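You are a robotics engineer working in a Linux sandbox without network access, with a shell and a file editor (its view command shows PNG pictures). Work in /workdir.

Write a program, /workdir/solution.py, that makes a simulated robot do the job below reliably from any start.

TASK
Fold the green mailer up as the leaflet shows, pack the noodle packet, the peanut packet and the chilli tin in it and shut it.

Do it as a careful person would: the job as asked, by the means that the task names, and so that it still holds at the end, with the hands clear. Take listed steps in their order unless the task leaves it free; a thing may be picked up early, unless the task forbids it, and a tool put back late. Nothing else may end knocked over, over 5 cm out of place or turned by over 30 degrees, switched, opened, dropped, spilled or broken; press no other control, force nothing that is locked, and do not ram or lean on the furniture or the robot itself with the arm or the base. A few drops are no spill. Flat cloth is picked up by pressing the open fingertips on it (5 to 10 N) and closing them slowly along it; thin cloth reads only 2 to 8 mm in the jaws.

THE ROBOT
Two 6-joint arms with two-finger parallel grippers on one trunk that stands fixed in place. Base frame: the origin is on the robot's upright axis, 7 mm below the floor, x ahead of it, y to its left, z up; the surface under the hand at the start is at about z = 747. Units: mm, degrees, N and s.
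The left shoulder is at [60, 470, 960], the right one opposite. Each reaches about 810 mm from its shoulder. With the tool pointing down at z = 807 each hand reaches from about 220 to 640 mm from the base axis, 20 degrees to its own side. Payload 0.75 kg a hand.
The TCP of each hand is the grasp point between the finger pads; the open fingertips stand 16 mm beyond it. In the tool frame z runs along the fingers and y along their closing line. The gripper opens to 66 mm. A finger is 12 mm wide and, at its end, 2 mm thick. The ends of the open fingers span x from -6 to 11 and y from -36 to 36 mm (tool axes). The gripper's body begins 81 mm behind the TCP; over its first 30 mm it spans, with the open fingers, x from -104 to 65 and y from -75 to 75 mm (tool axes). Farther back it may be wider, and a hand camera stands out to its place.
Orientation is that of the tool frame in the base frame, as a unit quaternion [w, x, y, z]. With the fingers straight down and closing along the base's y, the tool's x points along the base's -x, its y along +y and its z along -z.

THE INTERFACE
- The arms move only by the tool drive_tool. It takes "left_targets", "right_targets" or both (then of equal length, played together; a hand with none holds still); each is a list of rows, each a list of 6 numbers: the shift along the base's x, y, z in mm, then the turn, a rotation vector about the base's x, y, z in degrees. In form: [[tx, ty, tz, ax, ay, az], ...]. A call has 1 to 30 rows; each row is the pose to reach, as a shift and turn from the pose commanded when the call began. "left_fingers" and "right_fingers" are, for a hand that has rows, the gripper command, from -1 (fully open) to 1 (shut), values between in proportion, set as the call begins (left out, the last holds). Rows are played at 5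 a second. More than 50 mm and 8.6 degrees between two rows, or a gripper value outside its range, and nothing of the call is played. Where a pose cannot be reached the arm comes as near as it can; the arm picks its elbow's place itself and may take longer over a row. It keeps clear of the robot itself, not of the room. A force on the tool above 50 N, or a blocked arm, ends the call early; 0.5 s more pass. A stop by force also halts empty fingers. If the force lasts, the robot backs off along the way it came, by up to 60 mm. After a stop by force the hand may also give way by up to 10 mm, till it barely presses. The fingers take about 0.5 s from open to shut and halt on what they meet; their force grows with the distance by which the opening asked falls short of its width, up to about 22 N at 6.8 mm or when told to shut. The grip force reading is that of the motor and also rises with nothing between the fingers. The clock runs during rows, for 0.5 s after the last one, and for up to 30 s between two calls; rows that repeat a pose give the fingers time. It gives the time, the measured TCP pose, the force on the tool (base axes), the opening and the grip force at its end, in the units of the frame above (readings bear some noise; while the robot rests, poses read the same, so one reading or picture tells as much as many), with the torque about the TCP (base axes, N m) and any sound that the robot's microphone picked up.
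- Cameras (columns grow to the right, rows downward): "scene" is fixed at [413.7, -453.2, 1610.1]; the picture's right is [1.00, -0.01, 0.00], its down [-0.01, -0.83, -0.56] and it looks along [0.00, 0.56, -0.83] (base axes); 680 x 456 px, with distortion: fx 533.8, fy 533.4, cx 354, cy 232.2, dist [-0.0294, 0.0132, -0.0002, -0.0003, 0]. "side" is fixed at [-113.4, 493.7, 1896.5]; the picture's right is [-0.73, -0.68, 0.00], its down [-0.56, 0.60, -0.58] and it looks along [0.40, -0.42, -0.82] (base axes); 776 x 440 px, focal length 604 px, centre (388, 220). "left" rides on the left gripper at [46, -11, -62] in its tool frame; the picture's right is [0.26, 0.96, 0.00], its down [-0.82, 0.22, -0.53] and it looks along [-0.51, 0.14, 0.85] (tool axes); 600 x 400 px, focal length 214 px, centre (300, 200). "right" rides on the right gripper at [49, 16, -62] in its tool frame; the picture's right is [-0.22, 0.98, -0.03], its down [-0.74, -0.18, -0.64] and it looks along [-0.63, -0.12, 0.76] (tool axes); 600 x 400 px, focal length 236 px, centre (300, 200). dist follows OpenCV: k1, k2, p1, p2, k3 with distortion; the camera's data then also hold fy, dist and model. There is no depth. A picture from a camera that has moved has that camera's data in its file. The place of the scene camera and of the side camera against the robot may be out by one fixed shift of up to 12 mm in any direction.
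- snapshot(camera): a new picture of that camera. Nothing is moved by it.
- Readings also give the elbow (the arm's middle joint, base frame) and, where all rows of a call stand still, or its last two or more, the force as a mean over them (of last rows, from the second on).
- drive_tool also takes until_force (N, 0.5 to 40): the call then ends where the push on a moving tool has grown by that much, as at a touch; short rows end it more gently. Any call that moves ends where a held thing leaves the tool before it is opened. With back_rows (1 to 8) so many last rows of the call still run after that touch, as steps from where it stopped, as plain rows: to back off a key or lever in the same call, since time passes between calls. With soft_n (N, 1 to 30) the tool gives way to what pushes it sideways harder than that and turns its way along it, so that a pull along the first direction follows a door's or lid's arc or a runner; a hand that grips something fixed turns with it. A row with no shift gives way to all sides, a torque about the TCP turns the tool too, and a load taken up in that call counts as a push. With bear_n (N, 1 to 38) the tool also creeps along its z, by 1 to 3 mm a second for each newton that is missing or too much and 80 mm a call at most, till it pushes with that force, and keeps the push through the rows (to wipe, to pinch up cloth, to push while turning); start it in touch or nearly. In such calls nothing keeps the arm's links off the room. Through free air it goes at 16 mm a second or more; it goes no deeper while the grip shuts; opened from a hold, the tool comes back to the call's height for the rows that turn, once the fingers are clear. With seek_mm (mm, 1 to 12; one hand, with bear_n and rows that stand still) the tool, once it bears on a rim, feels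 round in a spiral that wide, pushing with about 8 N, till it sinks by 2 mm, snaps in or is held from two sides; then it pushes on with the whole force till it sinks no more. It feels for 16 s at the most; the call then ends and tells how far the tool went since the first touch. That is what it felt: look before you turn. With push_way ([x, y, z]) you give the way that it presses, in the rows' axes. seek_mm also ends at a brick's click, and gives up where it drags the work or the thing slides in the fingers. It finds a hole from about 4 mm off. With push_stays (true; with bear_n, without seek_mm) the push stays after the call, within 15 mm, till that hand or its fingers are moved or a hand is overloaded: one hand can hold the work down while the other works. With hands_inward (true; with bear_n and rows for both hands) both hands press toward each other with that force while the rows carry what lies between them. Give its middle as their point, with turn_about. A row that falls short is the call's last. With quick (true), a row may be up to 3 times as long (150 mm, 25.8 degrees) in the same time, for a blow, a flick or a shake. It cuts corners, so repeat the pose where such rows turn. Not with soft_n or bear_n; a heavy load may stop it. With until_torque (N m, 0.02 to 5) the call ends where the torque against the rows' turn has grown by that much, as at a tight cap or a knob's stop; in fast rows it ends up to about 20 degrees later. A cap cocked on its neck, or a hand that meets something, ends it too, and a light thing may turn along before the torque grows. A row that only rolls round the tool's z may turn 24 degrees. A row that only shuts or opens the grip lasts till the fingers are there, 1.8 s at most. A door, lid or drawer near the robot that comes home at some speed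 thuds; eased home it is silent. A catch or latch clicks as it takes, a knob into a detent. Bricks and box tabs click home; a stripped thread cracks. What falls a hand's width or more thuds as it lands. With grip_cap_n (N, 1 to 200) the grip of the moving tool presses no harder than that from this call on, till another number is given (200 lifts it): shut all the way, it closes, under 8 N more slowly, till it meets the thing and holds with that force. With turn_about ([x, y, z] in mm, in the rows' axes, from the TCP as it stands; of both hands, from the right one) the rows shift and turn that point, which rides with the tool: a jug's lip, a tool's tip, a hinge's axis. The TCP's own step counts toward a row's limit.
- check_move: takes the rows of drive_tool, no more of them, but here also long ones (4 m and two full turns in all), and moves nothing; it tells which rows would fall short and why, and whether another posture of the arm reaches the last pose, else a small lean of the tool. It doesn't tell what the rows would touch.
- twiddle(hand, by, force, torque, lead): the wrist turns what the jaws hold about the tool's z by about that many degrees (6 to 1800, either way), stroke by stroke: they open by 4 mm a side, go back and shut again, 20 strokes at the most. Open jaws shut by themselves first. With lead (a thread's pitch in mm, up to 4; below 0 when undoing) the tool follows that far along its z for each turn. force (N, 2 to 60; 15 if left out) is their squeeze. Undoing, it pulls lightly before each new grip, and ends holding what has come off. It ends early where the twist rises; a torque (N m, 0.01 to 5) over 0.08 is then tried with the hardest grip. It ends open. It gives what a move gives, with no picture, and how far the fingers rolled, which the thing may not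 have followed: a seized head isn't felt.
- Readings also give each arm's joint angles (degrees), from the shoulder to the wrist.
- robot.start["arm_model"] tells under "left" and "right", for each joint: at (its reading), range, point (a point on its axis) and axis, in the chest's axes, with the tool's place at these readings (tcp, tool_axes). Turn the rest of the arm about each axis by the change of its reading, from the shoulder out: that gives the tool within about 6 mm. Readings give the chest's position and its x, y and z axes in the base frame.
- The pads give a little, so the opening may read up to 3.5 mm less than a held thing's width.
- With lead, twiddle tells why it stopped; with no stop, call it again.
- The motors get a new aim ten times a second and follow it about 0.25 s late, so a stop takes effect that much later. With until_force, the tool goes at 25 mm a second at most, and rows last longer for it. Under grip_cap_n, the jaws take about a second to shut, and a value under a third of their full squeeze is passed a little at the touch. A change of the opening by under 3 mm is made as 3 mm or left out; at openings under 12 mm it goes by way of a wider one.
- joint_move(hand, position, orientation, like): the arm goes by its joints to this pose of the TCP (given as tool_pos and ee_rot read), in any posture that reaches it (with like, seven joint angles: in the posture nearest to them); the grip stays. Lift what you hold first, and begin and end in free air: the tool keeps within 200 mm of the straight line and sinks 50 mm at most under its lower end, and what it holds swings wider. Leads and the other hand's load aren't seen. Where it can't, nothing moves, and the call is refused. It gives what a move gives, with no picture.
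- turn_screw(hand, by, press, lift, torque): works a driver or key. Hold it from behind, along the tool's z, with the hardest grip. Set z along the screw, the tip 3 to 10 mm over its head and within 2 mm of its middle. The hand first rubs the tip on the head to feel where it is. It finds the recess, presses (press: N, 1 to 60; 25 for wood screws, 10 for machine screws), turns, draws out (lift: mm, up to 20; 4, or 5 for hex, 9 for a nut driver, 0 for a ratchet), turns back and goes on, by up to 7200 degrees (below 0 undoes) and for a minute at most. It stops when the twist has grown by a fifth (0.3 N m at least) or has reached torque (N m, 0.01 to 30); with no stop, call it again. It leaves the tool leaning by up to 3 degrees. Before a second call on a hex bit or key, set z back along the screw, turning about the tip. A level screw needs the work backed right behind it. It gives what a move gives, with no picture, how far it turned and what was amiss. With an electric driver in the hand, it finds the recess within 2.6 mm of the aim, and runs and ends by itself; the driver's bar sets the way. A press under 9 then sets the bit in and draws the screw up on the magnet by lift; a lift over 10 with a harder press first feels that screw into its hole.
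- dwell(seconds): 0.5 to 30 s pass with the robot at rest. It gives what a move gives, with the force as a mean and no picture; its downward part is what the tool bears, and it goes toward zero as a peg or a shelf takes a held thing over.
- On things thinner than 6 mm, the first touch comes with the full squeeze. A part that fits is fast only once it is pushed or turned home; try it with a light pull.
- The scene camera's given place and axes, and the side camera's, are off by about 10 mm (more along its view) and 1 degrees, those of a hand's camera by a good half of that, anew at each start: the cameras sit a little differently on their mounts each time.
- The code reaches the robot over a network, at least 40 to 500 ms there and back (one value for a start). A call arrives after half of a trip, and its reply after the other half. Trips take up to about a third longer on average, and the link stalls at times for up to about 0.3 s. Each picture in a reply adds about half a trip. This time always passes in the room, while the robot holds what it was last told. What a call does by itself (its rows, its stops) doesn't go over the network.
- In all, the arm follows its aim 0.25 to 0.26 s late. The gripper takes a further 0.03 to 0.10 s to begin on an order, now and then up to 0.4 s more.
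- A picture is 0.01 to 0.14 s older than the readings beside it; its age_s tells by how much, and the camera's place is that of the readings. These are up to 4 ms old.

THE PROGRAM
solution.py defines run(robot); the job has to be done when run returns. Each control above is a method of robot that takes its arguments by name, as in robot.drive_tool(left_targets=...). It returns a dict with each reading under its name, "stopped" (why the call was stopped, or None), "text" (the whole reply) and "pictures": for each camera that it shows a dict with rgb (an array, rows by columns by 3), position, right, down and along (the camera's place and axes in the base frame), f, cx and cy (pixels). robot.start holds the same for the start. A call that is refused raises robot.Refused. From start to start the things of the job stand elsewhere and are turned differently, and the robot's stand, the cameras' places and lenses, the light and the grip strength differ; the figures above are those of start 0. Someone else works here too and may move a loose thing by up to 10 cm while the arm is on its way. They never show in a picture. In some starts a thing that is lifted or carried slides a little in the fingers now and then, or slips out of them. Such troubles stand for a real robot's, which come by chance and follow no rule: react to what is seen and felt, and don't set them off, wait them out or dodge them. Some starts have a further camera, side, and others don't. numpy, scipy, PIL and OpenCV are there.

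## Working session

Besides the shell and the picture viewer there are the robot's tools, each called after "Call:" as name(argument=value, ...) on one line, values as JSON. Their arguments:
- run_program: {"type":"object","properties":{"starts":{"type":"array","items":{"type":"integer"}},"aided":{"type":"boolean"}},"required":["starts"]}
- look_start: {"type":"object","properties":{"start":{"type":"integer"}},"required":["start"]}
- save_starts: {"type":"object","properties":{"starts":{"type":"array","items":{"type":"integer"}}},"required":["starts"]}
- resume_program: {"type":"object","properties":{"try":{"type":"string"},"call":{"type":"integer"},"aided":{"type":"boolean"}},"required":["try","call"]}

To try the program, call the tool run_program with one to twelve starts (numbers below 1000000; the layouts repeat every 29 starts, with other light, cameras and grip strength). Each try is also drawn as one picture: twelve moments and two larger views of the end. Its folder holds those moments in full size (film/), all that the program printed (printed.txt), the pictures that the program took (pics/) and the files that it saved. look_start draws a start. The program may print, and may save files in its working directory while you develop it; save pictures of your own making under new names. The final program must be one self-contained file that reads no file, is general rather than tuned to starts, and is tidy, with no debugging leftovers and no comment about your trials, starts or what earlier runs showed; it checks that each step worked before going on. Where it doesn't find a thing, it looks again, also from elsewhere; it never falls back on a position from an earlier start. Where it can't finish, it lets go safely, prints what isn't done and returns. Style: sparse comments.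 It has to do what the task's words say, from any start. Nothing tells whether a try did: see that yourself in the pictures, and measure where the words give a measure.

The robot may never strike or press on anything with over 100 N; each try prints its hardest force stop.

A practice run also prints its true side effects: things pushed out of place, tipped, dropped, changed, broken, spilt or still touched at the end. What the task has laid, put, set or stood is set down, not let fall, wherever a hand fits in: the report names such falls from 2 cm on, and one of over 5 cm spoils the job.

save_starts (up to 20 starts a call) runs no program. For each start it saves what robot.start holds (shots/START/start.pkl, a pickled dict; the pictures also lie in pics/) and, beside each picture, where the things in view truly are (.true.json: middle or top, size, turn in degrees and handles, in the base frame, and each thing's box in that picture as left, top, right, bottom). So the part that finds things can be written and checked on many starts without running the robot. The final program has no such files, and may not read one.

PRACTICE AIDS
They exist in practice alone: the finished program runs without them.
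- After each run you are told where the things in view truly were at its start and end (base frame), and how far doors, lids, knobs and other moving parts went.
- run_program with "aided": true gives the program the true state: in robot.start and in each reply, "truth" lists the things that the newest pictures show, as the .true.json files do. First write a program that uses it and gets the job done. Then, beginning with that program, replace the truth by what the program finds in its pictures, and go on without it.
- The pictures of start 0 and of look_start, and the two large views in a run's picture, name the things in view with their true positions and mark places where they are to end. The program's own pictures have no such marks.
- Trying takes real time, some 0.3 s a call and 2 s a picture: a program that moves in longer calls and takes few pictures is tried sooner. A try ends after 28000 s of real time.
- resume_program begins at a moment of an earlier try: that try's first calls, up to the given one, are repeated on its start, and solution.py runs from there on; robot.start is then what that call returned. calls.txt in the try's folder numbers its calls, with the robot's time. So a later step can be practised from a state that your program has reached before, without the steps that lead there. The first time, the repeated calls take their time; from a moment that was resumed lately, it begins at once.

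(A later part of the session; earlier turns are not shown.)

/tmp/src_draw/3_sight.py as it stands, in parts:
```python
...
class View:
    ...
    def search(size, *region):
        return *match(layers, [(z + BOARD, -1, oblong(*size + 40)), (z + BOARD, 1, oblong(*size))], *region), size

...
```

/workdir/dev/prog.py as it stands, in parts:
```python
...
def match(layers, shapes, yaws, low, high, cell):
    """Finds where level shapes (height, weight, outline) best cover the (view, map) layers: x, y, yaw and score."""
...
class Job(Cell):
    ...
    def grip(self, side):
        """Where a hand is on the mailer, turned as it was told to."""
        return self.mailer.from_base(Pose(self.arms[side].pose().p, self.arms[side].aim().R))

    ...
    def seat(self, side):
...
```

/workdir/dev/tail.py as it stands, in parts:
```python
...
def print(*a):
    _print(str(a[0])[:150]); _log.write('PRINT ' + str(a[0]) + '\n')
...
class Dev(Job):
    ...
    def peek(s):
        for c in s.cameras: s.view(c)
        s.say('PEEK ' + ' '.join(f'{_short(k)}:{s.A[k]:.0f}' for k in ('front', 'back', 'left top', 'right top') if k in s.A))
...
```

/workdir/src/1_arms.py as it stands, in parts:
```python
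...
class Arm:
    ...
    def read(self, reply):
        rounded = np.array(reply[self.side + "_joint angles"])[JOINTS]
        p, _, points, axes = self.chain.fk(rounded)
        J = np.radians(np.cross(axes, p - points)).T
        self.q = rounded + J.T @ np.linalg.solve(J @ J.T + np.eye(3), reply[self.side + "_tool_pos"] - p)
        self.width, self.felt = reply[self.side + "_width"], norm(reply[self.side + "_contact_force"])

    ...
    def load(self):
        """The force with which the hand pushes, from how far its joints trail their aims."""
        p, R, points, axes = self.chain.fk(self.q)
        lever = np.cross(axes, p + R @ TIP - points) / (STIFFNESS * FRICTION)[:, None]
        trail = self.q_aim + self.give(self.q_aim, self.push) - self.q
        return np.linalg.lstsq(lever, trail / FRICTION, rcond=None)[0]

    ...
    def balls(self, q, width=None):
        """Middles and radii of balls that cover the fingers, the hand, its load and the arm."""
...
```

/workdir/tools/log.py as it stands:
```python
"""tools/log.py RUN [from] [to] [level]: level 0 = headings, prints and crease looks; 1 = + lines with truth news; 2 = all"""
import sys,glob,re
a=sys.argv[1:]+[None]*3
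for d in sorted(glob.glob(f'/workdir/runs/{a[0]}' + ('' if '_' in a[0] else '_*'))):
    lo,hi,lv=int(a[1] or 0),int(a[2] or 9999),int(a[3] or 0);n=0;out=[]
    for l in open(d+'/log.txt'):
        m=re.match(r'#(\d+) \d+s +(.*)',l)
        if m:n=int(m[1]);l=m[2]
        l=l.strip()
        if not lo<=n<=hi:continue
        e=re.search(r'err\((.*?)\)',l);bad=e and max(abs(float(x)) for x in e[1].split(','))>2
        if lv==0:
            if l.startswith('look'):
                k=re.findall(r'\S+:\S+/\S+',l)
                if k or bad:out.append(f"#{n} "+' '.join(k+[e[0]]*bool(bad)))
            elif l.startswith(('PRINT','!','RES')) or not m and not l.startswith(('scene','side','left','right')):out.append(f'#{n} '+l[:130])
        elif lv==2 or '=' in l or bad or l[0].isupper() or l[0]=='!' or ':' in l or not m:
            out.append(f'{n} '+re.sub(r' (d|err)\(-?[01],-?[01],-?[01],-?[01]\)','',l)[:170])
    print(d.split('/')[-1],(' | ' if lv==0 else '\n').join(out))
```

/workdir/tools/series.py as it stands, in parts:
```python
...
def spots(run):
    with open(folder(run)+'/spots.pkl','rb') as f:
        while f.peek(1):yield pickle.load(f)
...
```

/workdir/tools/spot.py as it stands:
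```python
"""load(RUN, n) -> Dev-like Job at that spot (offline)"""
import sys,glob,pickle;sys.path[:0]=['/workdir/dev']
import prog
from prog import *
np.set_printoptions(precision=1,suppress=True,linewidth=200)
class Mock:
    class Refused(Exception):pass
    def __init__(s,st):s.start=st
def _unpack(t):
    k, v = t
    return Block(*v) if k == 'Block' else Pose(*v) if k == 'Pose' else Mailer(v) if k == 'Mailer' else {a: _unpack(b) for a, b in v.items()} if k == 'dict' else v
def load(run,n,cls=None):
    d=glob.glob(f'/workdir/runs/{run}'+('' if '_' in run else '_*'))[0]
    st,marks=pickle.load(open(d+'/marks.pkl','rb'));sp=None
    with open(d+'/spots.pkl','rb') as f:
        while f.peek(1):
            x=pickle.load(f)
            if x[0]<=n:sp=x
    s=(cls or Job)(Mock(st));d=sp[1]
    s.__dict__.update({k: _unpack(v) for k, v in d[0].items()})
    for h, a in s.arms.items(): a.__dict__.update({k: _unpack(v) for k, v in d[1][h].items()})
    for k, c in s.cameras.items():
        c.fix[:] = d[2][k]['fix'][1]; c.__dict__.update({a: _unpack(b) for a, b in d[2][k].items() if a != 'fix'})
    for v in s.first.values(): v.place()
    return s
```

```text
truly, at the start (base frame, mm): green mailer middle [317.0, -180.0, 732.0], turned -137.0 degrees; noodle packet middle [458.0, 101.0, 747.0], turned 49.0 degrees; green mailer inside top [319.0, -183.0, 733.0], turned -137.0 degrees; peanut packet middle [384.0, 147.0, 747.0], turned -102.0 degrees; chilli tin middle [305.0, 135.0, 747.0], turned 147.0 degrees; small goods board middle [387.0, 126.0, 734.0], turned 83.0 degrees; green mailer left front ear middle [342.0, -38.0, 732.0], turned to -0.0 degrees (shut 90.0, open 0.0); green mailer front wall middle [257.0, -115.0, 732.0], turned to 0.0 degrees (shut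 90.0, open 0.0); green mailer left outer wall middle [408.0, -95.0, 732.0], turned to -0.0 degrees (shut 90.0, open 0.0); green mailer back wall middle [376.0, -244.0, 732.0], turned to -0.0 degrees (shut 90.0, open 0.0); green mailer left wall top middle [434.0, -71.0, 732.0], turned to 0.0 degrees (shut 90.0, open 0.0); green mailer left back ear middle [460.0, -165.0, 732.0], turned to 0.0 degrees (shut 90.0, open 0.0); green mailer left inner wall middle [459.0, -48.0, 732.0], turned to 0.0 degrees (shut 90.0, open 0.0); green mailer right outer wall middle [225.0, -264.0, 732.0], turned to -0.0 degrees (shut 90.0, open 0.0); green mailer right front ear middle [173.0, -194.0, 732.0], turned to -0.0 degrees (shut 90.0, open 0.0); green mailer right back ear middle [291.0, -321.0, 732.0], turned to 0.0 degrees (shut 90.0, open 0.0)
truly, at the end (base frame, mm): green mailer middle [470.0, -176.0, 732.0], turned -67.0 degrees; noodle packet middle [458.0, 103.0, 747.0], turned 49.0 degrees; green mailer inside top [474.0, -175.0, 733.0], turned -67.0 degrees; peanut packet middle [383.0, 149.0, 747.0], turned -101.0 degrees; chilli tin middle [305.0, 136.0, 747.0], turned 148.0 degrees; green mailer right front ear middle [457.0, -306.0, 761.0], turned to -4.9 degrees (shut 90.0, open 0.0); green mailer right inner wall middle [545.0, -355.0, 733.0], turned to -0.0 degrees (shut 90.0, open 0.0); green mailer right wall top middle [532.0, -323.0, 732.0], turned to 0.0 degrees (shut 90.0, open 0.0); green mailer front wall middle [414.0, -200.0, 763.0], turned to 82.4 degrees (shut 90.0, open 0.0); green mailer right outer wall middle [519.0, -291.0, 732.0], turned to 0.6 degrees (shut 90.0, open 0.0); green mailer right lid wing middle [589.0, -239.0, 847.0], turned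 to 16.8 degrees (shut 90.0, open 0.0); napkin middle [542.0, 278.0, 746.0], its own corners [[579.0, 316.0, 749.0], [622.0, 185.0, 739.0], [480.0, 229.0, 731.0], [460.0, 376.0, 731.0]], 25% lying open; green mailer right back ear middle [576.0, -256.0, 760.0], turned to -5.3 degrees (shut 90.0, open 0.0); green mailer lid middle [554.0, -141.0, 844.0], turned to -5.0 degrees (shut 90.0, open 0.0); green mailer tuck flap middle [579.0, -130.0, 922.0], turned to 0.3 degrees (shut 90.0, open 0.0); green mailer back wall middle [530.0, -151.0, 762.0], turned to 75.4 degrees (shut 90.0, open 0.0)
truly, parts that move: green mailer left front ear turns from 90 (shut) to 0 (open) degrees: -0 at the start, -27.9 to 1.4 on the way, -11.4 at the end; green mailer front wall turns from 90 (shut) to 0 (open) degrees: 0 at the start, 0 to 145.1 on the way, 82.4 at the end; green mailer left outer wall turns from 90 (shut) to 0 (open) degrees: -0 at the start, -0.1 to 2.4 on the way, -0 at the end; green mailer back wall turns from 90 (shut) to 0 (open) degrees: -0 at the start, -0 to 88.7 on the way, 75.4 at the end; green mailer left wall top turns from 90 (shut) to 0 (open) degrees: 0 at the start, 0 to 1 on the way, 0.6 at the end; green mailer left back ear turns from 90 (shut) to 0 (open) degrees: 0 at the start, -18.4 to 0 on the way, -5.3 at the end; green mailer left inner wall turns from 90 (shut) to 0 (open) degrees: 0 at the start, 0 to 0.1 on the way, 0 at the end; green mailer right outer wall turns from 90 (shut) to 0 (open) degrees: -0 at the start, -0 to 0.8 on the way, 0.6 at the end
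folding the right wing: row 5 (row 5: the arm would meet the robot's body; short by 7.0 mm and 1.0 degrees)
folding the right wing: the fingers lost their hold
folding the front: the right hand was held off its way
folding the front: the fingers lost their hold
folding the right back ear: row 2 (row 2: joint 2 at its end (1 is at the shoulder); short by 12.0 mm and 1.0 degrees)
folding the right back ear: row 5 (row 5: joint 2 at its end (1 is at the shoulder); short by 15.0 mm and 2.0 degrees)
folding the right back ear: row 4 (row 4: joint 2 at its end (1 is at the shoulder); short by 16.0 mm and 1.0 degrees)
folding the right back ear: row 5 (row 5: joint 2 at its end (1 is at the shoulder); short by 10.0 mm and 1.0 degrees)
folding the right back ear: row 2 (row 2: joint 2 at its end (1 is at the shoulder); short by 11.0 mm and 1.0 degrees)
folding the right back ear: row 6 (row 6: joint 2 at its end (1 is at the shoulder); short by 19.0 mm and 2.0 degrees)
STUCK step 3: the right back ear does not stay folded
marks 0:0 1:51 2:181 3:273 sim 728 real 1109

start 23: the program ran to its end; ended at 930 s after 606 calls; force stops 5, the hardest at 61 N; side effects: none; picture: runs/142_start23/film.png
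truly, at the start (base frame, mm): green mailer middle [381.0, -203.0, 736.0], turned -108.0 degrees; noodle packet middle [372.0, 103.0, 752.0], turned 166.0 degrees; green mailer inside top [385.0, -205.0, 737.0], turned -108.0 degrees; peanut packet middle [482.0, 85.0, 751.0], turned 81.0 degrees; chilli tin middle [584.0, 59.0, 750.0], turned -57.0 degrees; green mailer right back ear middle [429.0, -339.0, 736.0], turned to 0.0 degrees (shut 90.0, open 0.0); green mailer right outer wall middle [343.0, -322.0, 736.0], turned to -0.0 degrees (shut 90.0, open 0.0); green mailer back wall middle [465.0, -230.0, 736.0], turned to -0.0 degrees (shut 90.0, open 0.0); green mailer right wall top middle [332.0, -356.0, 736.0], turned to 0.0 degrees (shut 90.0, open 0.0); green mailer right inner wall middle [322.0, -388.0, 736.0], turned to 0.0 degrees (shut 90.0, open 0.0); green mailer right front ear middle [264.0, -286.0, 736.0], turned to -0.0 degrees (shut 90.0, open 0.0); green mailer right lid wing middle [516.0, -357.0, 736.0], turned to 0.0 degrees (shut 90.0, open 0.0); green mailer front wall middle [298.0, -177.0, 736.0], turned to 0.0 degrees (shut 90.0, open 0.0); green mailer lid middle [547.0, -256.0, 736.0], turned to -0.0 degrees (shut 90.0, open 0.0); green mailer left back ear middle [499.0, -120.0, 736.0], turned to 0.0 degrees (shut 90.0, open 0.0); small goods board middle [474.0, 94.0, 738.0], turned -107.0 degrees
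truly, at the end (base frame, mm): green mailer middle [357.0, -115.0, 736.0], turned -86.0 degrees; noodle packet middle [372.0, 103.0, 752.0], turned 166.0 degrees; green mailer inside top [361.0, -115.0, 737.0], turned -86.0 degrees; peanut packet middle [482.0, 85.0, 751.0], turned 81.0 degrees; chilli tin middle [584.0, 59.0, 750.0], turned -57.0 degrees; green mailer right inner wall middle [369.0, -309.0, 737.0], turned to -0.0 degrees (shut 90.0, open 0.0); green mailer right lid wing middle [443.0, -216.0, 852.0], turned to -2.8 degrees (shut 90.0, open 0.0); green mailer right wall top middle [367.0, -275.0, 736.0], turned to -0.0 degrees (shut 90.0, open 0.0); green mailer right front ear middle [326.0, -207.0, 769.0], turned to 91.8 degrees (shut 90.0, open 0.0); green mailer right outer wall middle [364.0, -240.0, 736.0], turned to 0.6 degrees (shut 90.0, open 0.0); green mailer right back ear middle [400.0, -203.0, 770.0], turned to 90.4 degrees (shut 90.0, open 0.0); green mailer tuck flap middle [450.0, -110.0, 933.0], turned to -0.0 degrees (shut 90.0, open 0.0); green mailer lid middle [435.0, -111.0, 852.0], turned to -0.2 degrees (shut 90.0, open 0.0); green mailer front wall middle [296.0, -119.0, 767.0], turned to 82.1 degrees (shut 90.0, open 0.0); green mailer back wall middle [419.0, -112.0, 767.0], turned to 79.4 degrees (shut 90.0, open 0.0); napkin middle [629.0, 280.0, 750.0], its own corners [[664.0, 319.0, 753.0], [714.0, 191.0, 743.0], [570.0, 227.0, 735.0], [542.0, 373.0, 735.0]], 25% lying open
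truly, parts that move: green mailer right back ear turns from 90 (shut) to 0 (open) degrees: 0 at the start, -33.3 to 172 on the way, 90.4 at the end; green mailer right outer wall turns from 90 (shut) to 0 (open) degrees: -0 at the start, -0.7 to 14.5 on the way, 0.6 at the end; green mailer back wall turns from 90 (shut) to 0 (open) degrees: -0 at the start, -0 to 87.4 on the way, 79.4 at the end; green mailer right wall top turns from 90 (shut) to 0 (open) degrees: 0 at the start, 0 to 0 on the way, -0 at the end; green mailer right inner wall turns from 90 (shut) to 0 (open) degrees: 0 at the start, 0 to 0 on the way, -0 at the end; green mailer right front ear turns from 90 (shut) to 0 (open) degrees: -0 at the start, -26.8 to 172 on the way, 91.8 at the end; green mailer right lid wing turns from 90 (shut) to 0 (open) degrees: 0 at the start, -18.3 to 50 on the way, -2.8 at the end; green mailer front wall turns from 90 (shut) to 0 (open) degrees: 0 at the start, 0 to 147.8 on the way, 82.1 at the end
folding the left front ear: stopped in row 12 (right hand): the force on the tool passed its limit at 50 N (the readings are from after the stop); the
folding the left front ear: stopped in row 7 (right hand): the force on the tool passed its limit at 51 N (the readings are from after the stop); the 
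folding the left front ear: stopped in row 7 (right hand): the force on the tool passed its limit at 58 N (the readings are from after the stop); the 
folding the left front ear: stopped in row 5 (right hand): the force on the tool passed its limit at 61 N (the readings are from after the stop); the 
folding the left front ear: stopped in row 6 (right hand): the force on the tool passed its limit at 54 N (the readings are from after the stop); the 
locking the left side: the tabs did not click
locking the left side: the tabs did not click
locking the left side: the tabs did not click
locking the left side: the tabs did not click
STUCK step 4: the left side does not lock
marks 0:0 1:60 2:124 3:168 4:390 sim 930 real 1852
```

```bash
cd /workdir && for s in 5:324:372 21:295:340; do IFS=: read a b c <<<$s; python3 tools/log.py 142_start$a $b $c 2 | cut -c1-130; done
```

```text
142_start5 324 look (402,-230,749,15) Lfe:90/91
324 STEP 4 locking the left side
324 PLACE (323,-209,749,-15)
324 PLACE (329,-216,749,4)
326 r(9,-93,5) e(-1,0,-1) L(-6,-3,-14) w2 M=349,-214,749,-6,0 Rfe=83
327 r(9,-93,4) e(0,0,-0) L(6,3,-28) w2
330 look (348,-215,749,-6) d(19,1,0,-10)
332 r(8,-94,5) e(0,0,-1) L(4,2,-23) w2 M=332,-215,749,4,0
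333 r(8,-94,4) e(0,0,-0) L(4,2,-28) w2
336 look (331,-216,749,4) d(2,0,0,-0)
337 go1 l(1,254,110) e(1,0,-0) L(0,-1,-1) w48
338 l(2,249,37) e(2,0,1) L(4,-8,-3) w0
339 r(7,-95,5) e(0,0,1) L(-5,-2,-14) w2 M=332,-221,781,4,20 Router=20
340 l(1,206,35) e(1,0,1) L(-1,1,0) w0
341 r(7,-94,5) e(0,0,0) L(5,2,-19) w2 M=332,-215,752,4,2 Router=3 Louter=14 Ltop=7 Linner=6
342 r(7,-94,5) e(0,0,-0) L(-13,-7,-13) w2 F32
344 look (331,-219,749,4) d(0,-3,0,1) err(0,-3,-2,1) Louter:21/14
345 l(5,162,81) e(2,3,-3) L(-5,8,4) w30 M=332,-215,750,4,1 Louter=52 Ltop=12
346 l(8,98,86) e(2,1,2) L(4,-11,-1) w66 Louter=91 Ltop=16 Linner=10
347 l(19,76,53) e(12,7,1) L(0,-7,-4) w66 Lbe=145 Louter=93 Ltop=62 Lfe=108 Linner=12
347 PLACE (333,-133,749,-6)
349 r(14,-101,5) e(0,0,-0) L(0,0,-19) w2 M=331,-147,749,0,0 Rbe=94 Rfe=93 Lbe=93 Louter=90 Ltop=60 Lfe=95 Linner=7
350 r(14,-101,4) e(0,0,-0) L(-1,-1,-25) w2 F31
352 look (330,-148,749,0) d(-3,-15,0,6)
353 l(14,72,48) e(7,1,5) L(-4,5,-2) w64 Lbe=99 Ltop=71 Lfe=98 Linner=22
354 l(13,73,43) e(7,1,6) L(3,-8,-4) w54 Lbe=104 Linner=39
355 l(8,77,32) e(4,1,2) L(1,-3,-5) w41 Lbe=93 Ltop=67 Lfe=95 Linner=69
356 l(6,81,27) e(4,2,1) L(-2,2,1) w32 Ltop=65 Lfe=91 Linner=86
357 !  stopped in row 3 (left hand): the held thing left the tool; the commanded pose is now the measured one Lbe=90 Linner=100
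358 l(4,86,21) e(3,2,-3) L(-6,9,5) w22 Linner=102
359 l(-4,88,21) e(-1,-2,1) L(-3,6,3) w22 Ltop=63 Linner=106
360 l(-4,91,23) e(-1,1,-6) L(-2,4,5) w8 Linner=118
361 l(-4,92,20) e(-1,2,-7) L(0,0,-13) w10
362 l(-4,92,20) e(-1,2,-7) L(0,1,-17) w10
363 l(-4,92,18) e(-1,2,-9) L(3,-5,-26) w10 F39
364 l(-4,92,12) e(-1,2,-15) L(-3,6,-23) w10 F32 front=82 Linner=115
365 l(-5,92,16) e(-1,-1,4) L(6,-10,-6) w9 M=331,-148,751,0,2
366 l(-5,91,13) e(0,0,-3) L(-2,3,2) w26 M=331,-148,749,0,0 Ltop=60 Linner=111
368 look (331,-148,749,-0) front:86/82
369 l(-5,92,82) e(-2,2,-4) L(0,0,3) w26 Louter=52 Ltop=40 Lfe=88 Linner=69
370 l(-4,92,85) e(-1,1,-1) L(2,-4,-0) w0
371 l(-4,93,81) e(-1,2,-5) L(1,-1,2) w0
372 l(-3,92,82) e(0,1,-4) L(0,-1,1) w26
372 PRINT locking the left side: the tabs did not click
142_start21 295 look (432,-191,731,21) Lfe:92/93 back:85/88
295 STEP 4 locking the left side
295 PLACE (373,-187,731,-13)
295 PLACE (366,-197,731,5)
297 r(9,-87,5) e(-1,0,-1) L(12,5,-28) w2 M=384,-189,732,-3,0 Rbe=86 Rfe=86
298 r(9,-87,5) e(0,0,-0) L(-7,-4,-21) w2
301 look (380,-189,731,-3) d(14,8,0,-8) back:85/88
303 r(7,-92,5) e(0,0,-1) L(6,3,-27) w2 M=371,-195,732,4,0 Rfe=83
304 r(7,-92,5) e(0,0,-0) L(9,4,-37) w2
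307 look (367,-195,731,4) d(1,2,0,-1) front:82/80 back:85/88
308 go1 l(0,254,111) e(0,0,1) L(-1,1,-0) w48
309 l(1,248,38) e(1,-1,2) L(3,-5,-1) w0
310 r(9,-95,6) e(1,1,2) L(-9,-4,-8) w2 M=372,-200,763,4,20 Router=20
311 l(-1,206,35) e(-1,-1,1) L(0,1,1) w0
312 r(8,-94,5) e(0,0,0) L(-11,-6,-5) w2 M=371,-195,735,5,2 Router=2 Linner=7 Louter=14 Ltop=8
313 r(8,-94,5) e(0,0,-0) L(-2,-1,-26) w2 F31
315 look (367,-195,731,4) err(1,0,-2,-0) Louter:25/14 back:83/88
316 l(5,163,82) e(2,4,-2) L(1,-3,1) w30 M=371,-195,733,5,1 Louter=52
317 l(9,100,86) e(3,3,2) L(3,-9,0) w66 Linner=10 Louter=90 Ltop=12
318 l(14,74,55) e(8,5,2) L(-8,14,-0) w66 Linner=12 Ltop=63 Lfe=95
318 PLACE (360,-112,731,-4)
320 r(11,-99,5) e(0,0,-1) L(-1,-1,-18) w2 M=365,-120,732,-2,0 Rbe=89 Rfe=87 Linner=8 Lfe=93
321 r(11,-99,5) e(0,0,-0) L(-1,-1,-25) w2 F32
323 look (361,-120,731,-2) d(1,-8,0,2) back:83/88
324 l(11,70,49) e(4,0,7) L(-4,5,-4) w63 Linner=17 Ltop=74 Lfe=98
325 l(14,72,45) e(8,0,8) L(-10,14,1) w53 Linner=35
326 !  stopped in row 4 (left hand): the held thing left the tool; the commanded pose is now the measured one Linner=59 Ltop=69 Lf
327 l(3,76,28) e(-1,0,-3) L(-7,10,2) w40 Linner=74 Louter=88 Lfe=90
328 l(1,80,23) e(-1,0,-3) L(-4,6,2) w32 Linner=88 Ltop=66
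329 l(0,83,23) e(0,0,-1) L(0,1,-2) w20 Linner=101
330 l(-2,89,22) e(1,-2,2) L(-3,5,1) w24 Linner=106 Lbe=89
331 l(-4,89,25) e(-1,-2,-4) L(-3,6,4) w8 M=365,-121,734,-2,1 Linner=115
332 l(-5,89,21) e(-2,-1,-6) L(-2,4,-11) w9 M=365,-121,732,-1,0 front=82 Linner=112 Louter=90
333 l(-5,89,21) e(-2,-2,-6) L(-2,4,-16) w9
334 l(-5,89,21) e(-2,-2,-6) L(-2,4,-21) w9 F31
335 l(-5,89,21) e(-2,-2,-6) L(-2,4,-26) w9 F36 Ltop=68
336 l(-4,89,22) e(1,1,1) L(2,-3,-2) w9
337 l(-5,87,23) e(0,-2,1) L(1,-1,-4) w26 Linner=105 Ltop=63
339 look (361,-120,731,-2) front:86/82
340 l(-4,93,81) e(-1,3,-5) L(-1,1,1) w26 Linner=67 Louter=55 Ltop=40
```

```bash
cd /workdir && cat > tools/seat.py <<'E'
"""tools/seat.py RUN...: state before each seat_tabs and whether it clicked"""
import sys,glob,re
for r in sys.argv[1:]:
  for d in sorted(glob.glob(f'/workdir/runs/{r}'+('' if '_' in r else '_*'))):
    A={};o=[];step=0;last=None;pend=None;n=0
    for l in open(d+'/log.txt'):
        m=re.search(r'STEP (\d)',l)
        if m:step=int(m[1]);n=0
        for k,v in re.findall(r' (\w+)=(-?\d+)(?=\s)',l):A[k]=int(v)
        if step not in(4,5):continue
        S='L' if step==4 else 'R';m=re.match(r'#(\d+) \d+s +'+S.lower()+r'\((.*?)\) e\((.*?)\).* w(\d+)',l)
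        st=lambda:f"t{A.get(S+'top')}/{A.get(S+'top',0)+A.get(S+'inner',0)} f{A.get('front')} b{A.get('back')}"
        if m and last and last>15 and 6<int(m[4])<=12 and not pend and n<1:pend=1;n+=1;o.append(f"{S}#{m[1]} {st()} e({m[3]})")
        if m:last=int(m[4])
        if re.search(r'! click',l):o.append('CL'*l.count('click')+f"@{l.split()[0]} t{A.get(S+'top')}")
        if 'PRINT' in l and pend:o.append('FAIL');pend=None
        if 'STEP' in l:pend=None
    print(d.split('/')[-1],' '.join(o))
E
python3 tools/seat.py 140 142
```

```text
140_start0 L#291 t69/180 f84 b85 e(0,-1,-5) CLCL@#294 t79 R#439 t72/180 f88 b87 e(-1,3,-0) CLCL@#440 t80
140_start1 L#276 t71/180 f82 b87 e(2,0,-0) CLCL@#287 t94 R#317 t72/181 f88 b87 e(1,-1,-3) CLCL@#318 t80
140_start10 L#292 t71/180 f83 b88 e(1,-2,-1) CLCL@#295 t80 R#325 t70/180 f88 b88 e(-2,-1,-3) CLCL@#328 t78
140_start11 L#298 t69/180 f85 b85 e(2,-1,-2) CLCL@#309 t86 R#337 t71/180 f88 b87 e(0,-1,-4) CLCL@#340 t78
140_start12 L#302 t69/180 f83 b87 e(0,-1,-2) CLCL@#313 t81 R#346 t72/180 f87 b87 e(1,1,1) CLCL@#349 t80
140_start13 L#464 t71/180 f84 b82 e(3,-1,0) CLCL@#475 t80 R#509 t70/178 f88 b87 e(1,0,0) CLCL@#510 t80
140_start15 L#324 t69/180 f81 b86 e(-1,1,-7) CLCL@#335 t80 R#368 t70/180 f88 b86 e(1,1,2) CLCL@#372 t78
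140_start2 
140_start22 
140_start3 L#280 t70/180 f82 b86 e(-1,-1,-7) CLCL@#284 t80 R#319 t70/180 f87 b86 e(-2,-1,-3) CLCL@#321 t78
140_start5 
140_start7 L#310 t68/180 f86 b88 e(-1,-1,-5) CLCL@#321 t93 R#351 t69/180 f88 b88 e(-1,0,-3) CLCL@#356 t80
142_start14 L#270 t69/180 f85 b90 e(0,-1,-2) CLCL@#281 t85 R#338 t75/181 f88 b90 e(-1,1,-1) CLCL@#339 t82
142_start16 
142_start17 L#305 t70/180 f84 b88 e(-1,1,-4) CLCL@#316 t90 R#376 t69/179 f88 b88 e(-1,1,-1) CLCL@#377 t81
142_start18 L#507 t59/179 f80 b85 e(-2,-1,-5) FAIL
142_start19 L#323 t69/180 f82 b88 e(1,-2,-3) CLCL@#334 t80 R#388 t70/180 f88 b88 e(1,0,-2) CLCL@#390 t78
142_start21 L#331 t66/181 f80 b88 e(-1,-2,-4) FAIL
142_start22 
142_start23 L#420 t66/180 f80 b83 e(4,-1,-5) FAIL
142_start4 
142_start5 L#360 t63/181 f80 b86 e(-1,1,-6) FAIL
142_start6 L#289 t75/181 f85 b89 e(2,0,-4) CLCL@#290 t81 R#352 t69/180 f88 b89 e(-1,0,-2) CLCL@#365 t84
142_start9 L#294 t70/181 f80 b89 e(4,-3,-0) CLCL@#305 t83 R#360 t71/180 f88 b89 e(1,1,2) CLCL@#362 t79
```

```bash
cd /workdir && cat > /tmp/a.py <<'E'
import sys,glob,re,pickle
for d in sorted(glob.glob('/workdir/runs/14[02]_*')):
    L=open(d+'/log.txt').read().split('\n');
    ns=[int(l.split()[0][1:]) for l in L if 'CREASE left' in l and 'ear' in l or 'STEP 4' in l or 'STEP 3' in l]
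    if len(ns)<2:continue
    ns=ns[:2]+[ns[1]+14]+ns[2:]
    S={}
    with open(d+'/spots.pkl','rb') as f:
        while f.peek(1):
            x=pickle.load(f);A=x[1][0]['A'][1];S[x[0]]=(A['front'][1],A['back'][1]) if 'front' in A and 'back' in A else (0,0)
    g=lambda n:S[max(k for k in S if k<=n)]
    print(d.split('/')[-1],' '.join('%.0f/%.0f'%g(n) for n in ns))
E
python3 /tmp/a.py
```

```text
140_start0 80/77 79/77 79/85 79/85 76/85 76/85 79/85
140_start1 83/77 81/78 81/88 81/88 78/88 78/88 82/88
140_start10 82/77 79/77 79/88 79/88 76/88 76/88 79/88
140_start11 82/76 80/77 80/85 80/85 78/85 78/85 80/85
140_start12 85/78 81/80 81/87 81/87 81/87 81/87 83/87
140_start13 84/76 83/79 82/89 82/89 80/89 80/89 84/89
140_start15 80/78 79/77 79/87 79/87 76/87 76/87 78/87
140_start3 84/80 82/78 82/87 82/87 79/87 79/87 82/87
140_start5 84/80 81/78 81/86 79/86 79/84 79/84 81/83
140_start7 83/78 81/79 81/88 81/88 79/88 79/88 81/88
142_start14 83/82 81/80 81/90 81/90 79/90 79/90 82/90
142_start16 83/78 80/80 80/86 79/86
142_start17 84/77 81/78 81/88 81/88 79/88 79/88 82/88
142_start18 80/76 78/76 78/86 78/86 75/86 75/86 78/86
142_start19 80/77 77/77 77/88 77/88 76/88 76/88 78/88
142_start21 82/78 80/77 80/88 80/88 76/88 76/88 80/88
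142_start23 82/77 80/81 80/87 80/87 79/86 79/86 80/84
142_start5 82/78 80/78 80/86 79/86 79/86 78/86 80/86
142_start6 82/78 80/80 80/89 80/89 78/89 78/89 82/89
142_start9 81/78 78/80 78/89 78/89 78/89 78/89 80/89
```

```bash
cd /workdir && python3 tools/log.py 142_start16 335 999 2 | sed -n '/CREASE left back/,$p' | cut -c1-125 | head -48; cat > /tmp/a.py <<'E'
import sys;sys.path[:0]=['/workdir/tools']
from spot import *
np.set_printoptions(precision=0)
for r in ('142_start16','142_start23','140_start5'):
  for l in open(f'runs/{r}/log.txt'):
    if '!' in l and 'force' in l:
        n=int(l.split()[0][1:]);j=load(r,n);a,b=j.arms['right'],j.arms['left']
        m,ra=a.balls(a.q);m2,r2=b.balls(b.q);G=cdist(m,m2)-ra[:,None]-r2
        print(r,n,re.findall(r'row \d+|\d+ N',l)[:2],a.q,'gap %.0f'%G.min(),[int(k) for k in np.unravel_index(G.argmin(),G.shape)],j.grip('left').p,j.grip('right').p)
E
python3 /tmp/a.py
```

```text
380 CREASE left back ear
383 go3 r(8,-91,83) e(-1,0,-2) L(1,1,-2) w48
384 r(8,-91,10) e(-1,-1,-1) L(-8,-2,5) w36
385 r(7,-88,5) e(-2,2,-0) L(-10,-5,1) w2 back=86
386 r(7,-88,4) e(0,0,-0) L(3,1,-19) w2
387 r(7,-88,4) e(0,0,-0) L(-4,-1,-23) w2 F30
388 l(20,112,9) e(2,-1,3) L(0,-1,-2) w40
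389 l(20,113,30) e(0,1,-4) L(0,0,1) w40
391 look (380,-212,741,5) front:83/80
391 PLACE (316,-244,741,11)
393 go2 l(21,654,219) e(1,1,1) L(-1,0,-1) w40
395 r(9,-88,4) e(0,0,-1) L(12,3,-34) w2 M=335,-232,742,3,0 Rbe=86 Rfe=83
396 r(9,-88,4) e(0,0,-0) L(-4,-1,-21) w2
400 look (332,-235,741,3) d(15,9,0,-9) front:82/79
401 go1 l(93,164,21) e(-2,-1,2) L(-1,3,2) w40
402 l(82,121,8) e(2,0,-1) L(2,-5,-1) w0 Lbe=-1
404 l(28,63,20) e(-3,-1,2) L(5,-10,-5) w0 Lbe=142
405 l(37,166,26) e(0,1,-2) L(0,0,1) w0 Lbe=80
406 go1 l(-62,174,296) e(0,0,-1) L(-1,4,2) w0
409 look (331,-235,741,3) Lbe:75/80 front:82/79
409 CREASE left front ear
409 PLACE (421,-209,741,16)
410 !  stopped in row 6 (right hand): the force on the tool passed its limit at 62 N (the readings are from after the stop); 
410 PRINT folding the left front ear: stopped in row 6 (right hand): the force on the tool passed its limit at 62 N (the read
411 l(-71,188,347) e(0,0,-2) L(-4,13,1) w66
412 r(17,-90,4) e(0,0,-0) L(4,2,-28) w2
413 r(18,-90,4) e(0,0,-0) L(-4,-2,-21) w2 F32
414 go1 l(-54,193,300) e(1,0,-1) L(2,-5,-1) w66
417 look (337,-231,741,6) d(6,3,0,3) Lfe:-17/-15 front:82/79
417 PLACE (396,-214,741,7)
418 !  stopped in row 5 (right hand): the force on the tool passed its limit at 77 N (the readings are from after the stop); 
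418 PRINT folding the left front ear: stopped in row 5 (right hand): the force on the tool passed its limit at 77 N (the read
419 l(-52,209,349) e(0,1,-3) L(-1,2,1) w66
420 r(8,-93,4) e(0,0,-1) L(-13,-5,-8) w2
421 go1 l(-45,183,294) e(-2,-1,1) L(1,-1,-2) w66
424 look (337,-231,741,6) Lfe:-17/-15 front:82/79
424 PLACE (410,-215,741,12)
425 !  stopped in row 6 (right hand): the force on the tool passed its limit at 66 N (the readings are from after the stop); 
425 PRINT folding the left front ear: stopped in row 6 (right hand): the force on the tool passed its limit at 66 N (the read
426 l(-52,197,340) e(1,0,-4) L(-1,3,2) w66
427 r(16,-91,4) e(0,0,-0) L(-10,-4,-6) w2
428 go1 l(-36,189,298) e(3,0,1) L(-1,1,0) w66
431 look (342,-228,741,9) d(4,3,0,3) Lfe:-16/-15 front:82/79
431 PLACE (400,-223,741,9)
432 !  stopped in row 6 (right hand): the force on the tool passed its limit at 67 N (the readings are from after the stop); 
432 PRINT folding the left front ear: stopped in row 6 (right hand): the force on the tool passed its limit at 67 N (the read
433 l(-27,206,347) e(0,-1,-0) L(1,-4,-0) w66
434 r(15,-92,4) e(0,0,-0) L(-12,-4,-2) w2
142_start16 410 ['row 6', '62 N'] [ 34.  18. 147.  56. -17. -28.] gap 182 [40, 30] [-62. 174. 296.] [  6. -94.   4.]
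142_start16 418 ['row 5', '77 N'] [ 32.  18. 145.  55. -14. -32.] gap 220 [40, 30] [-50. 193. 300.] [  7. -93.   4.]
142_start16 425 ['row 6', '66 N'] [ 32.  18. 144.  57. -13. -36.] gap 195 [40, 30] [-44. 183. 294.] [  7. -94.   4.]
142_start16 432 ['row 6', '67 N'] [ 30.  19. 142.  62. -10. -44.] gap 238 [43, 10] [-32. 188. 298.] [  7. -94.   4.]
142_start16 439 ['row 6', '55 N'] [ 29.  19. 140.  71.  -8. -55.] gap 205 [42, 10] [-91. 170. 296.] [  8. -94.   4.]
142_start16 446 ['row 6', '54 N'] [ 27.  20. 137.  67.  -5. -55.] gap 250 [42, 10] [-94. 213. 291.] [ 10. -94.   4.]
142_start23 257 ['row 12', '50 N'] [ 26.  23. 137.  12.  -7. -17.] gap 175 [42, 10] [-91. 121. 295.] [  7. -95.   4.]
142_start23 267 ['row 7', '51 N'] [ 28.  24. 135.  43.  -7. -41.] gap 277 [42, 10] [-92. 251. 267.] [  7. -94.   4.]
142_start23 274 ['row 7', '58 N'] [ 29.  24. 134.  63.  -8. -57.] gap 206 [42, 10] [-83. 192. 282.] [  7. -93.   4.]
142_start23 281 ['row 5', '61 N'] [ 30.  24. 133.  78.  -9. -70.] gap 178 [42, 10] [-79. 167. 295.] [  7. -92.   4.]
142_start23 289 ['row 6', '54 N'] [ 30.  24. 132.  82.  -8. -75.] gap 124 [42, 10] [-98. 118. 282.] [  7. -90.   4.]
140_start5 370 ['row 9', '50 N'] [ 26.  24. 127. -85.   5.  84.] gap 88 [29, 0] [-62.  74.  47.] [  7. -89.   5.]
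140_start5 386 ['row 12', '50 N'] [  29.   21.  134. -100.    9.  108.] gap 93 [29, 10] [-55.  73.  48.] [  7. -92.   5.]
140_start5 396 ['row 11', '50 N'] [  29.   21.  134. -102.    9.  110.] gap 92 [29, 10] [-56.  73.  47.] [  6. -92.   5.]
```

```bash
cd /workdir && python3 tools/log.py 142_start6 508 999 2 | cut -c1-125; python3 tools/log.py 142_start4 49 75 2 | cut -c1-150
```

```text
142_start6 508 look (368,-62,742,-8) Rwing:97/95
508 STEP 8 shutting the lid
509 l(3,90,46) e(0,0,0) L(2,-2,-5) w8 M=367,-67,742,-9,0
510 l(-39,119,115) e(1,0,-1) L(-3,3,2) w28
512 go2 l(28,131,105) e(0,0,0) L(-1,1,-2) w28
515 look (369,-63,742,-8)
516 l(29,92,65) e(1,1,1) L(0,-1,-1) w0
517 l(28,92,65) e(-1,0,-1) L(1,-1,-14) w0
520 look (369,-63,742,-8)
522 go2 r(72,-1,218) e(0,-1,1) L(0,0,1) w44
523 r(60,0,201) e(0,0,-1) L(1,1,-0) w58
524 r(28,-1,143) e(0,-1,4) L(3,5,-5) w59 lid=10 tuck=112
525 r(24,-1,143) e(3,-1,2) L(-1,0,-4) w42 back=91 tuck=119
526 r(-29,0,82) e(-1,0,3) L(3,6,-2) w43 lid=65 tuck=115
527 !  stopped in row 6 (right hand): the held thing left the tool; the commanded pose is now the measured one lid=69 tuck=10
528 r(-39,1,74) e(0,1,1) L(-4,-7,4) w42 lid=81 tuck=97
529 r(-39,0,62) e(0,0,-3) L(-3,-6,-6) w42 lid=91 tuck=88
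530 r(-40,-2,159) e(-1,-2,-3) L(-1,-1,2) w42
531 go1 r(-136,-93,306) e(1,0,1) L(0,1,-2) w42
534 look (369,-63,742,-8) lid:86/91 tuck:87/88
535 go1 r(24,-377,219) e(-1,0,1) L(0,0,-1) w42
536 l(28,91,65) e(0,-1,0) L(0,0,-1) w0
537 l(27,91,85) e(-1,0,-5) L(-2,3,2) w0 M=366,-60,753,-9,6
538 go1 l(-99,494,217) e(0,0,-1) L(0,0,0) w0 M=315,467,852,2,71 Rwing=88
538 PRINT marks 0:0 1:51 2:129 3:167 4:263 5:301 6:375 7:451 8:508 9:534 sim 872 real 1639
142_start4 49 spot chilli (512,35,760) 1.42 err(-7,1,-0,15)
49 spot peanut (426,77,760) 1.05 err(-5,1,-0,0)
49 spot noodle (348,51,760) 1.25 err(-4,-1,-0,0)
49 CAL bias -5.5 1.5 0.3 -0.3
49 scene -7.6 2.8 -25.8 -0.6 -0.3 -0.2
49 right -1.6 -0.5 0.3 4.1 1.9 -4.2 2.3 -2.0 -6.5 -0.3 -0.2 -0.3
49 left -0.0 -0.6 0.9 0.6 0.0 -0.9 0.1 5.4 6.8 0.2 0.3 0.2
49 side -1.3 -4.2 -5.5 0.1 0.3 -0.4
49 STEP 1 raising the back wall
49 CREASE right wing
49 PLACE (295,-232,744,-5)
50 ? head pan, tilt: [-22.9, 52.3]
50 go1 l(370,600,216) e(0,0,0) L(0,0,-0) w66
51 ? head pan, tilt: [-22.9, 52.3]
51 go1 r(262,95,72) e(-2,2,2) L(0,0,-1) w66
52 ? head pan, tilt: [-22.9, 52.3] M=252,-284,745,5,0
52 r(275,-27,69) e(-1,1,-1) L(3,0,-1) w0
55 look (247,-282,744,5) d(0,-5,0,2)
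56 ? head pan, tilt: [-22.9, 52.3]
56 go1 r(-23,-240,70) e(0,-1,0) L(1,0,-3) w0
57 ? right hand out of reach, approached as far as the arm can: row 16 (row 16: the arm would meet the robot's body; short by 5.0 mm and 1.0 degrees) 
57 r(-51,-173,0) e(0,0,0) L(0,0,0) w0
57 PRINT folding the right wing: row 16 (row 16: the arm would meet the robot's body; short by 5.0 mm and 1.0 degrees)
58 ? head pan, tilt: [-22.9, 52.3] M=254,-228,745,-4,0
58 r(-40,-178,53) e(-2,2,1) L(0,-2,7) w66
59 ? head pan, tilt: [-22.9, 52.3]
59 go1 r(53,-154,219) e(0,0,0) L(1,-1,2) w66
63 look (249,-225,744,-5) d(2,57,0,-10) Rwing:-0/0
63 PLACE (294,-226,744,-6)
64 ? head pan, tilt: [-22.9, 52.3]
64 go1 r(130,127,70) e(-1,1,0) L(-2,-3,2) w66
65 ? head pan, tilt: [-22.9, 52.3] M=268,-236,745,-11,0
65 r(159,102,69) e(-2,2,-1) L(2,1,-1) w0
68 look (263,-234,744,-12)
69 ? head pan, tilt: [-22.9, 52.3]
70 ? head pan, tilt: [-22.9, 52.3]
71 ? head pan, tilt: [-22.9, 52.3]
71 go3 l(-18,67,32) e(1,1,2) L(-1,2,2) w66
73 look (263,-234,744,-12)
74 ? head pan, tilt: [-22.9, 52.3]
74 l(-19,65,8) e(0,-1,3) L(3,-5,-4) w60
75 ? left hand out of reach, approached as far as the arm can: row 4 (row 4: the arm would meet the robot's body; short by 9.0 mm and 1.0 degrees) / h
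75 l(-19,67,4) e(0,0,0) L(0,0,0) w60
75 PRINT folding the right wing: row 4 (row 4: the arm would meet the robot's body; short by 9.0 mm and 1.0 degrees)
```

```bash
cd /workdir && ls runs/142_start6/film | tail -5; cat tools/raw.py; python3 - <<'E'
import cv2,glob
f=sorted(glob.glob('/workdir/runs/142_start6/film/*'));print([cv2.imread(x).shape for x in f[-3:]])
im=cv2.imread('/workdir/runs/142_start6/film.png');print(im.shape)
h=im.shape[0];cv2.imwrite('/workdir/view/a.png',im[int(h*.58):])
E
```

```text
07_682s.png
08_722s.png
09_767s.png
10_838s.png
11_872s.png
import sys;sys.path.insert(0,'/workdir/tools')
from views import *
T=[];L=[]
for a in sys.argv[1:]:
    run,N=a.split(':');N=[int(k) for k in N.split(',')]
    for r in records(run):
        if r['n'] in N:T.append(cv2.resize(cv2.imdecode(r['data']['rgb'],1)[...,::-1],(420,280),interpolation=cv2.INTER_AREA));L.append(f"{run[4:]} {r['n']}")
montage(T,min(3,len(T)),1,'/workdir/view/a.png',L)
[(400, 640, 3), (400, 640, 3), (400, 640, 3)]
(1000, 1280, 3)
```

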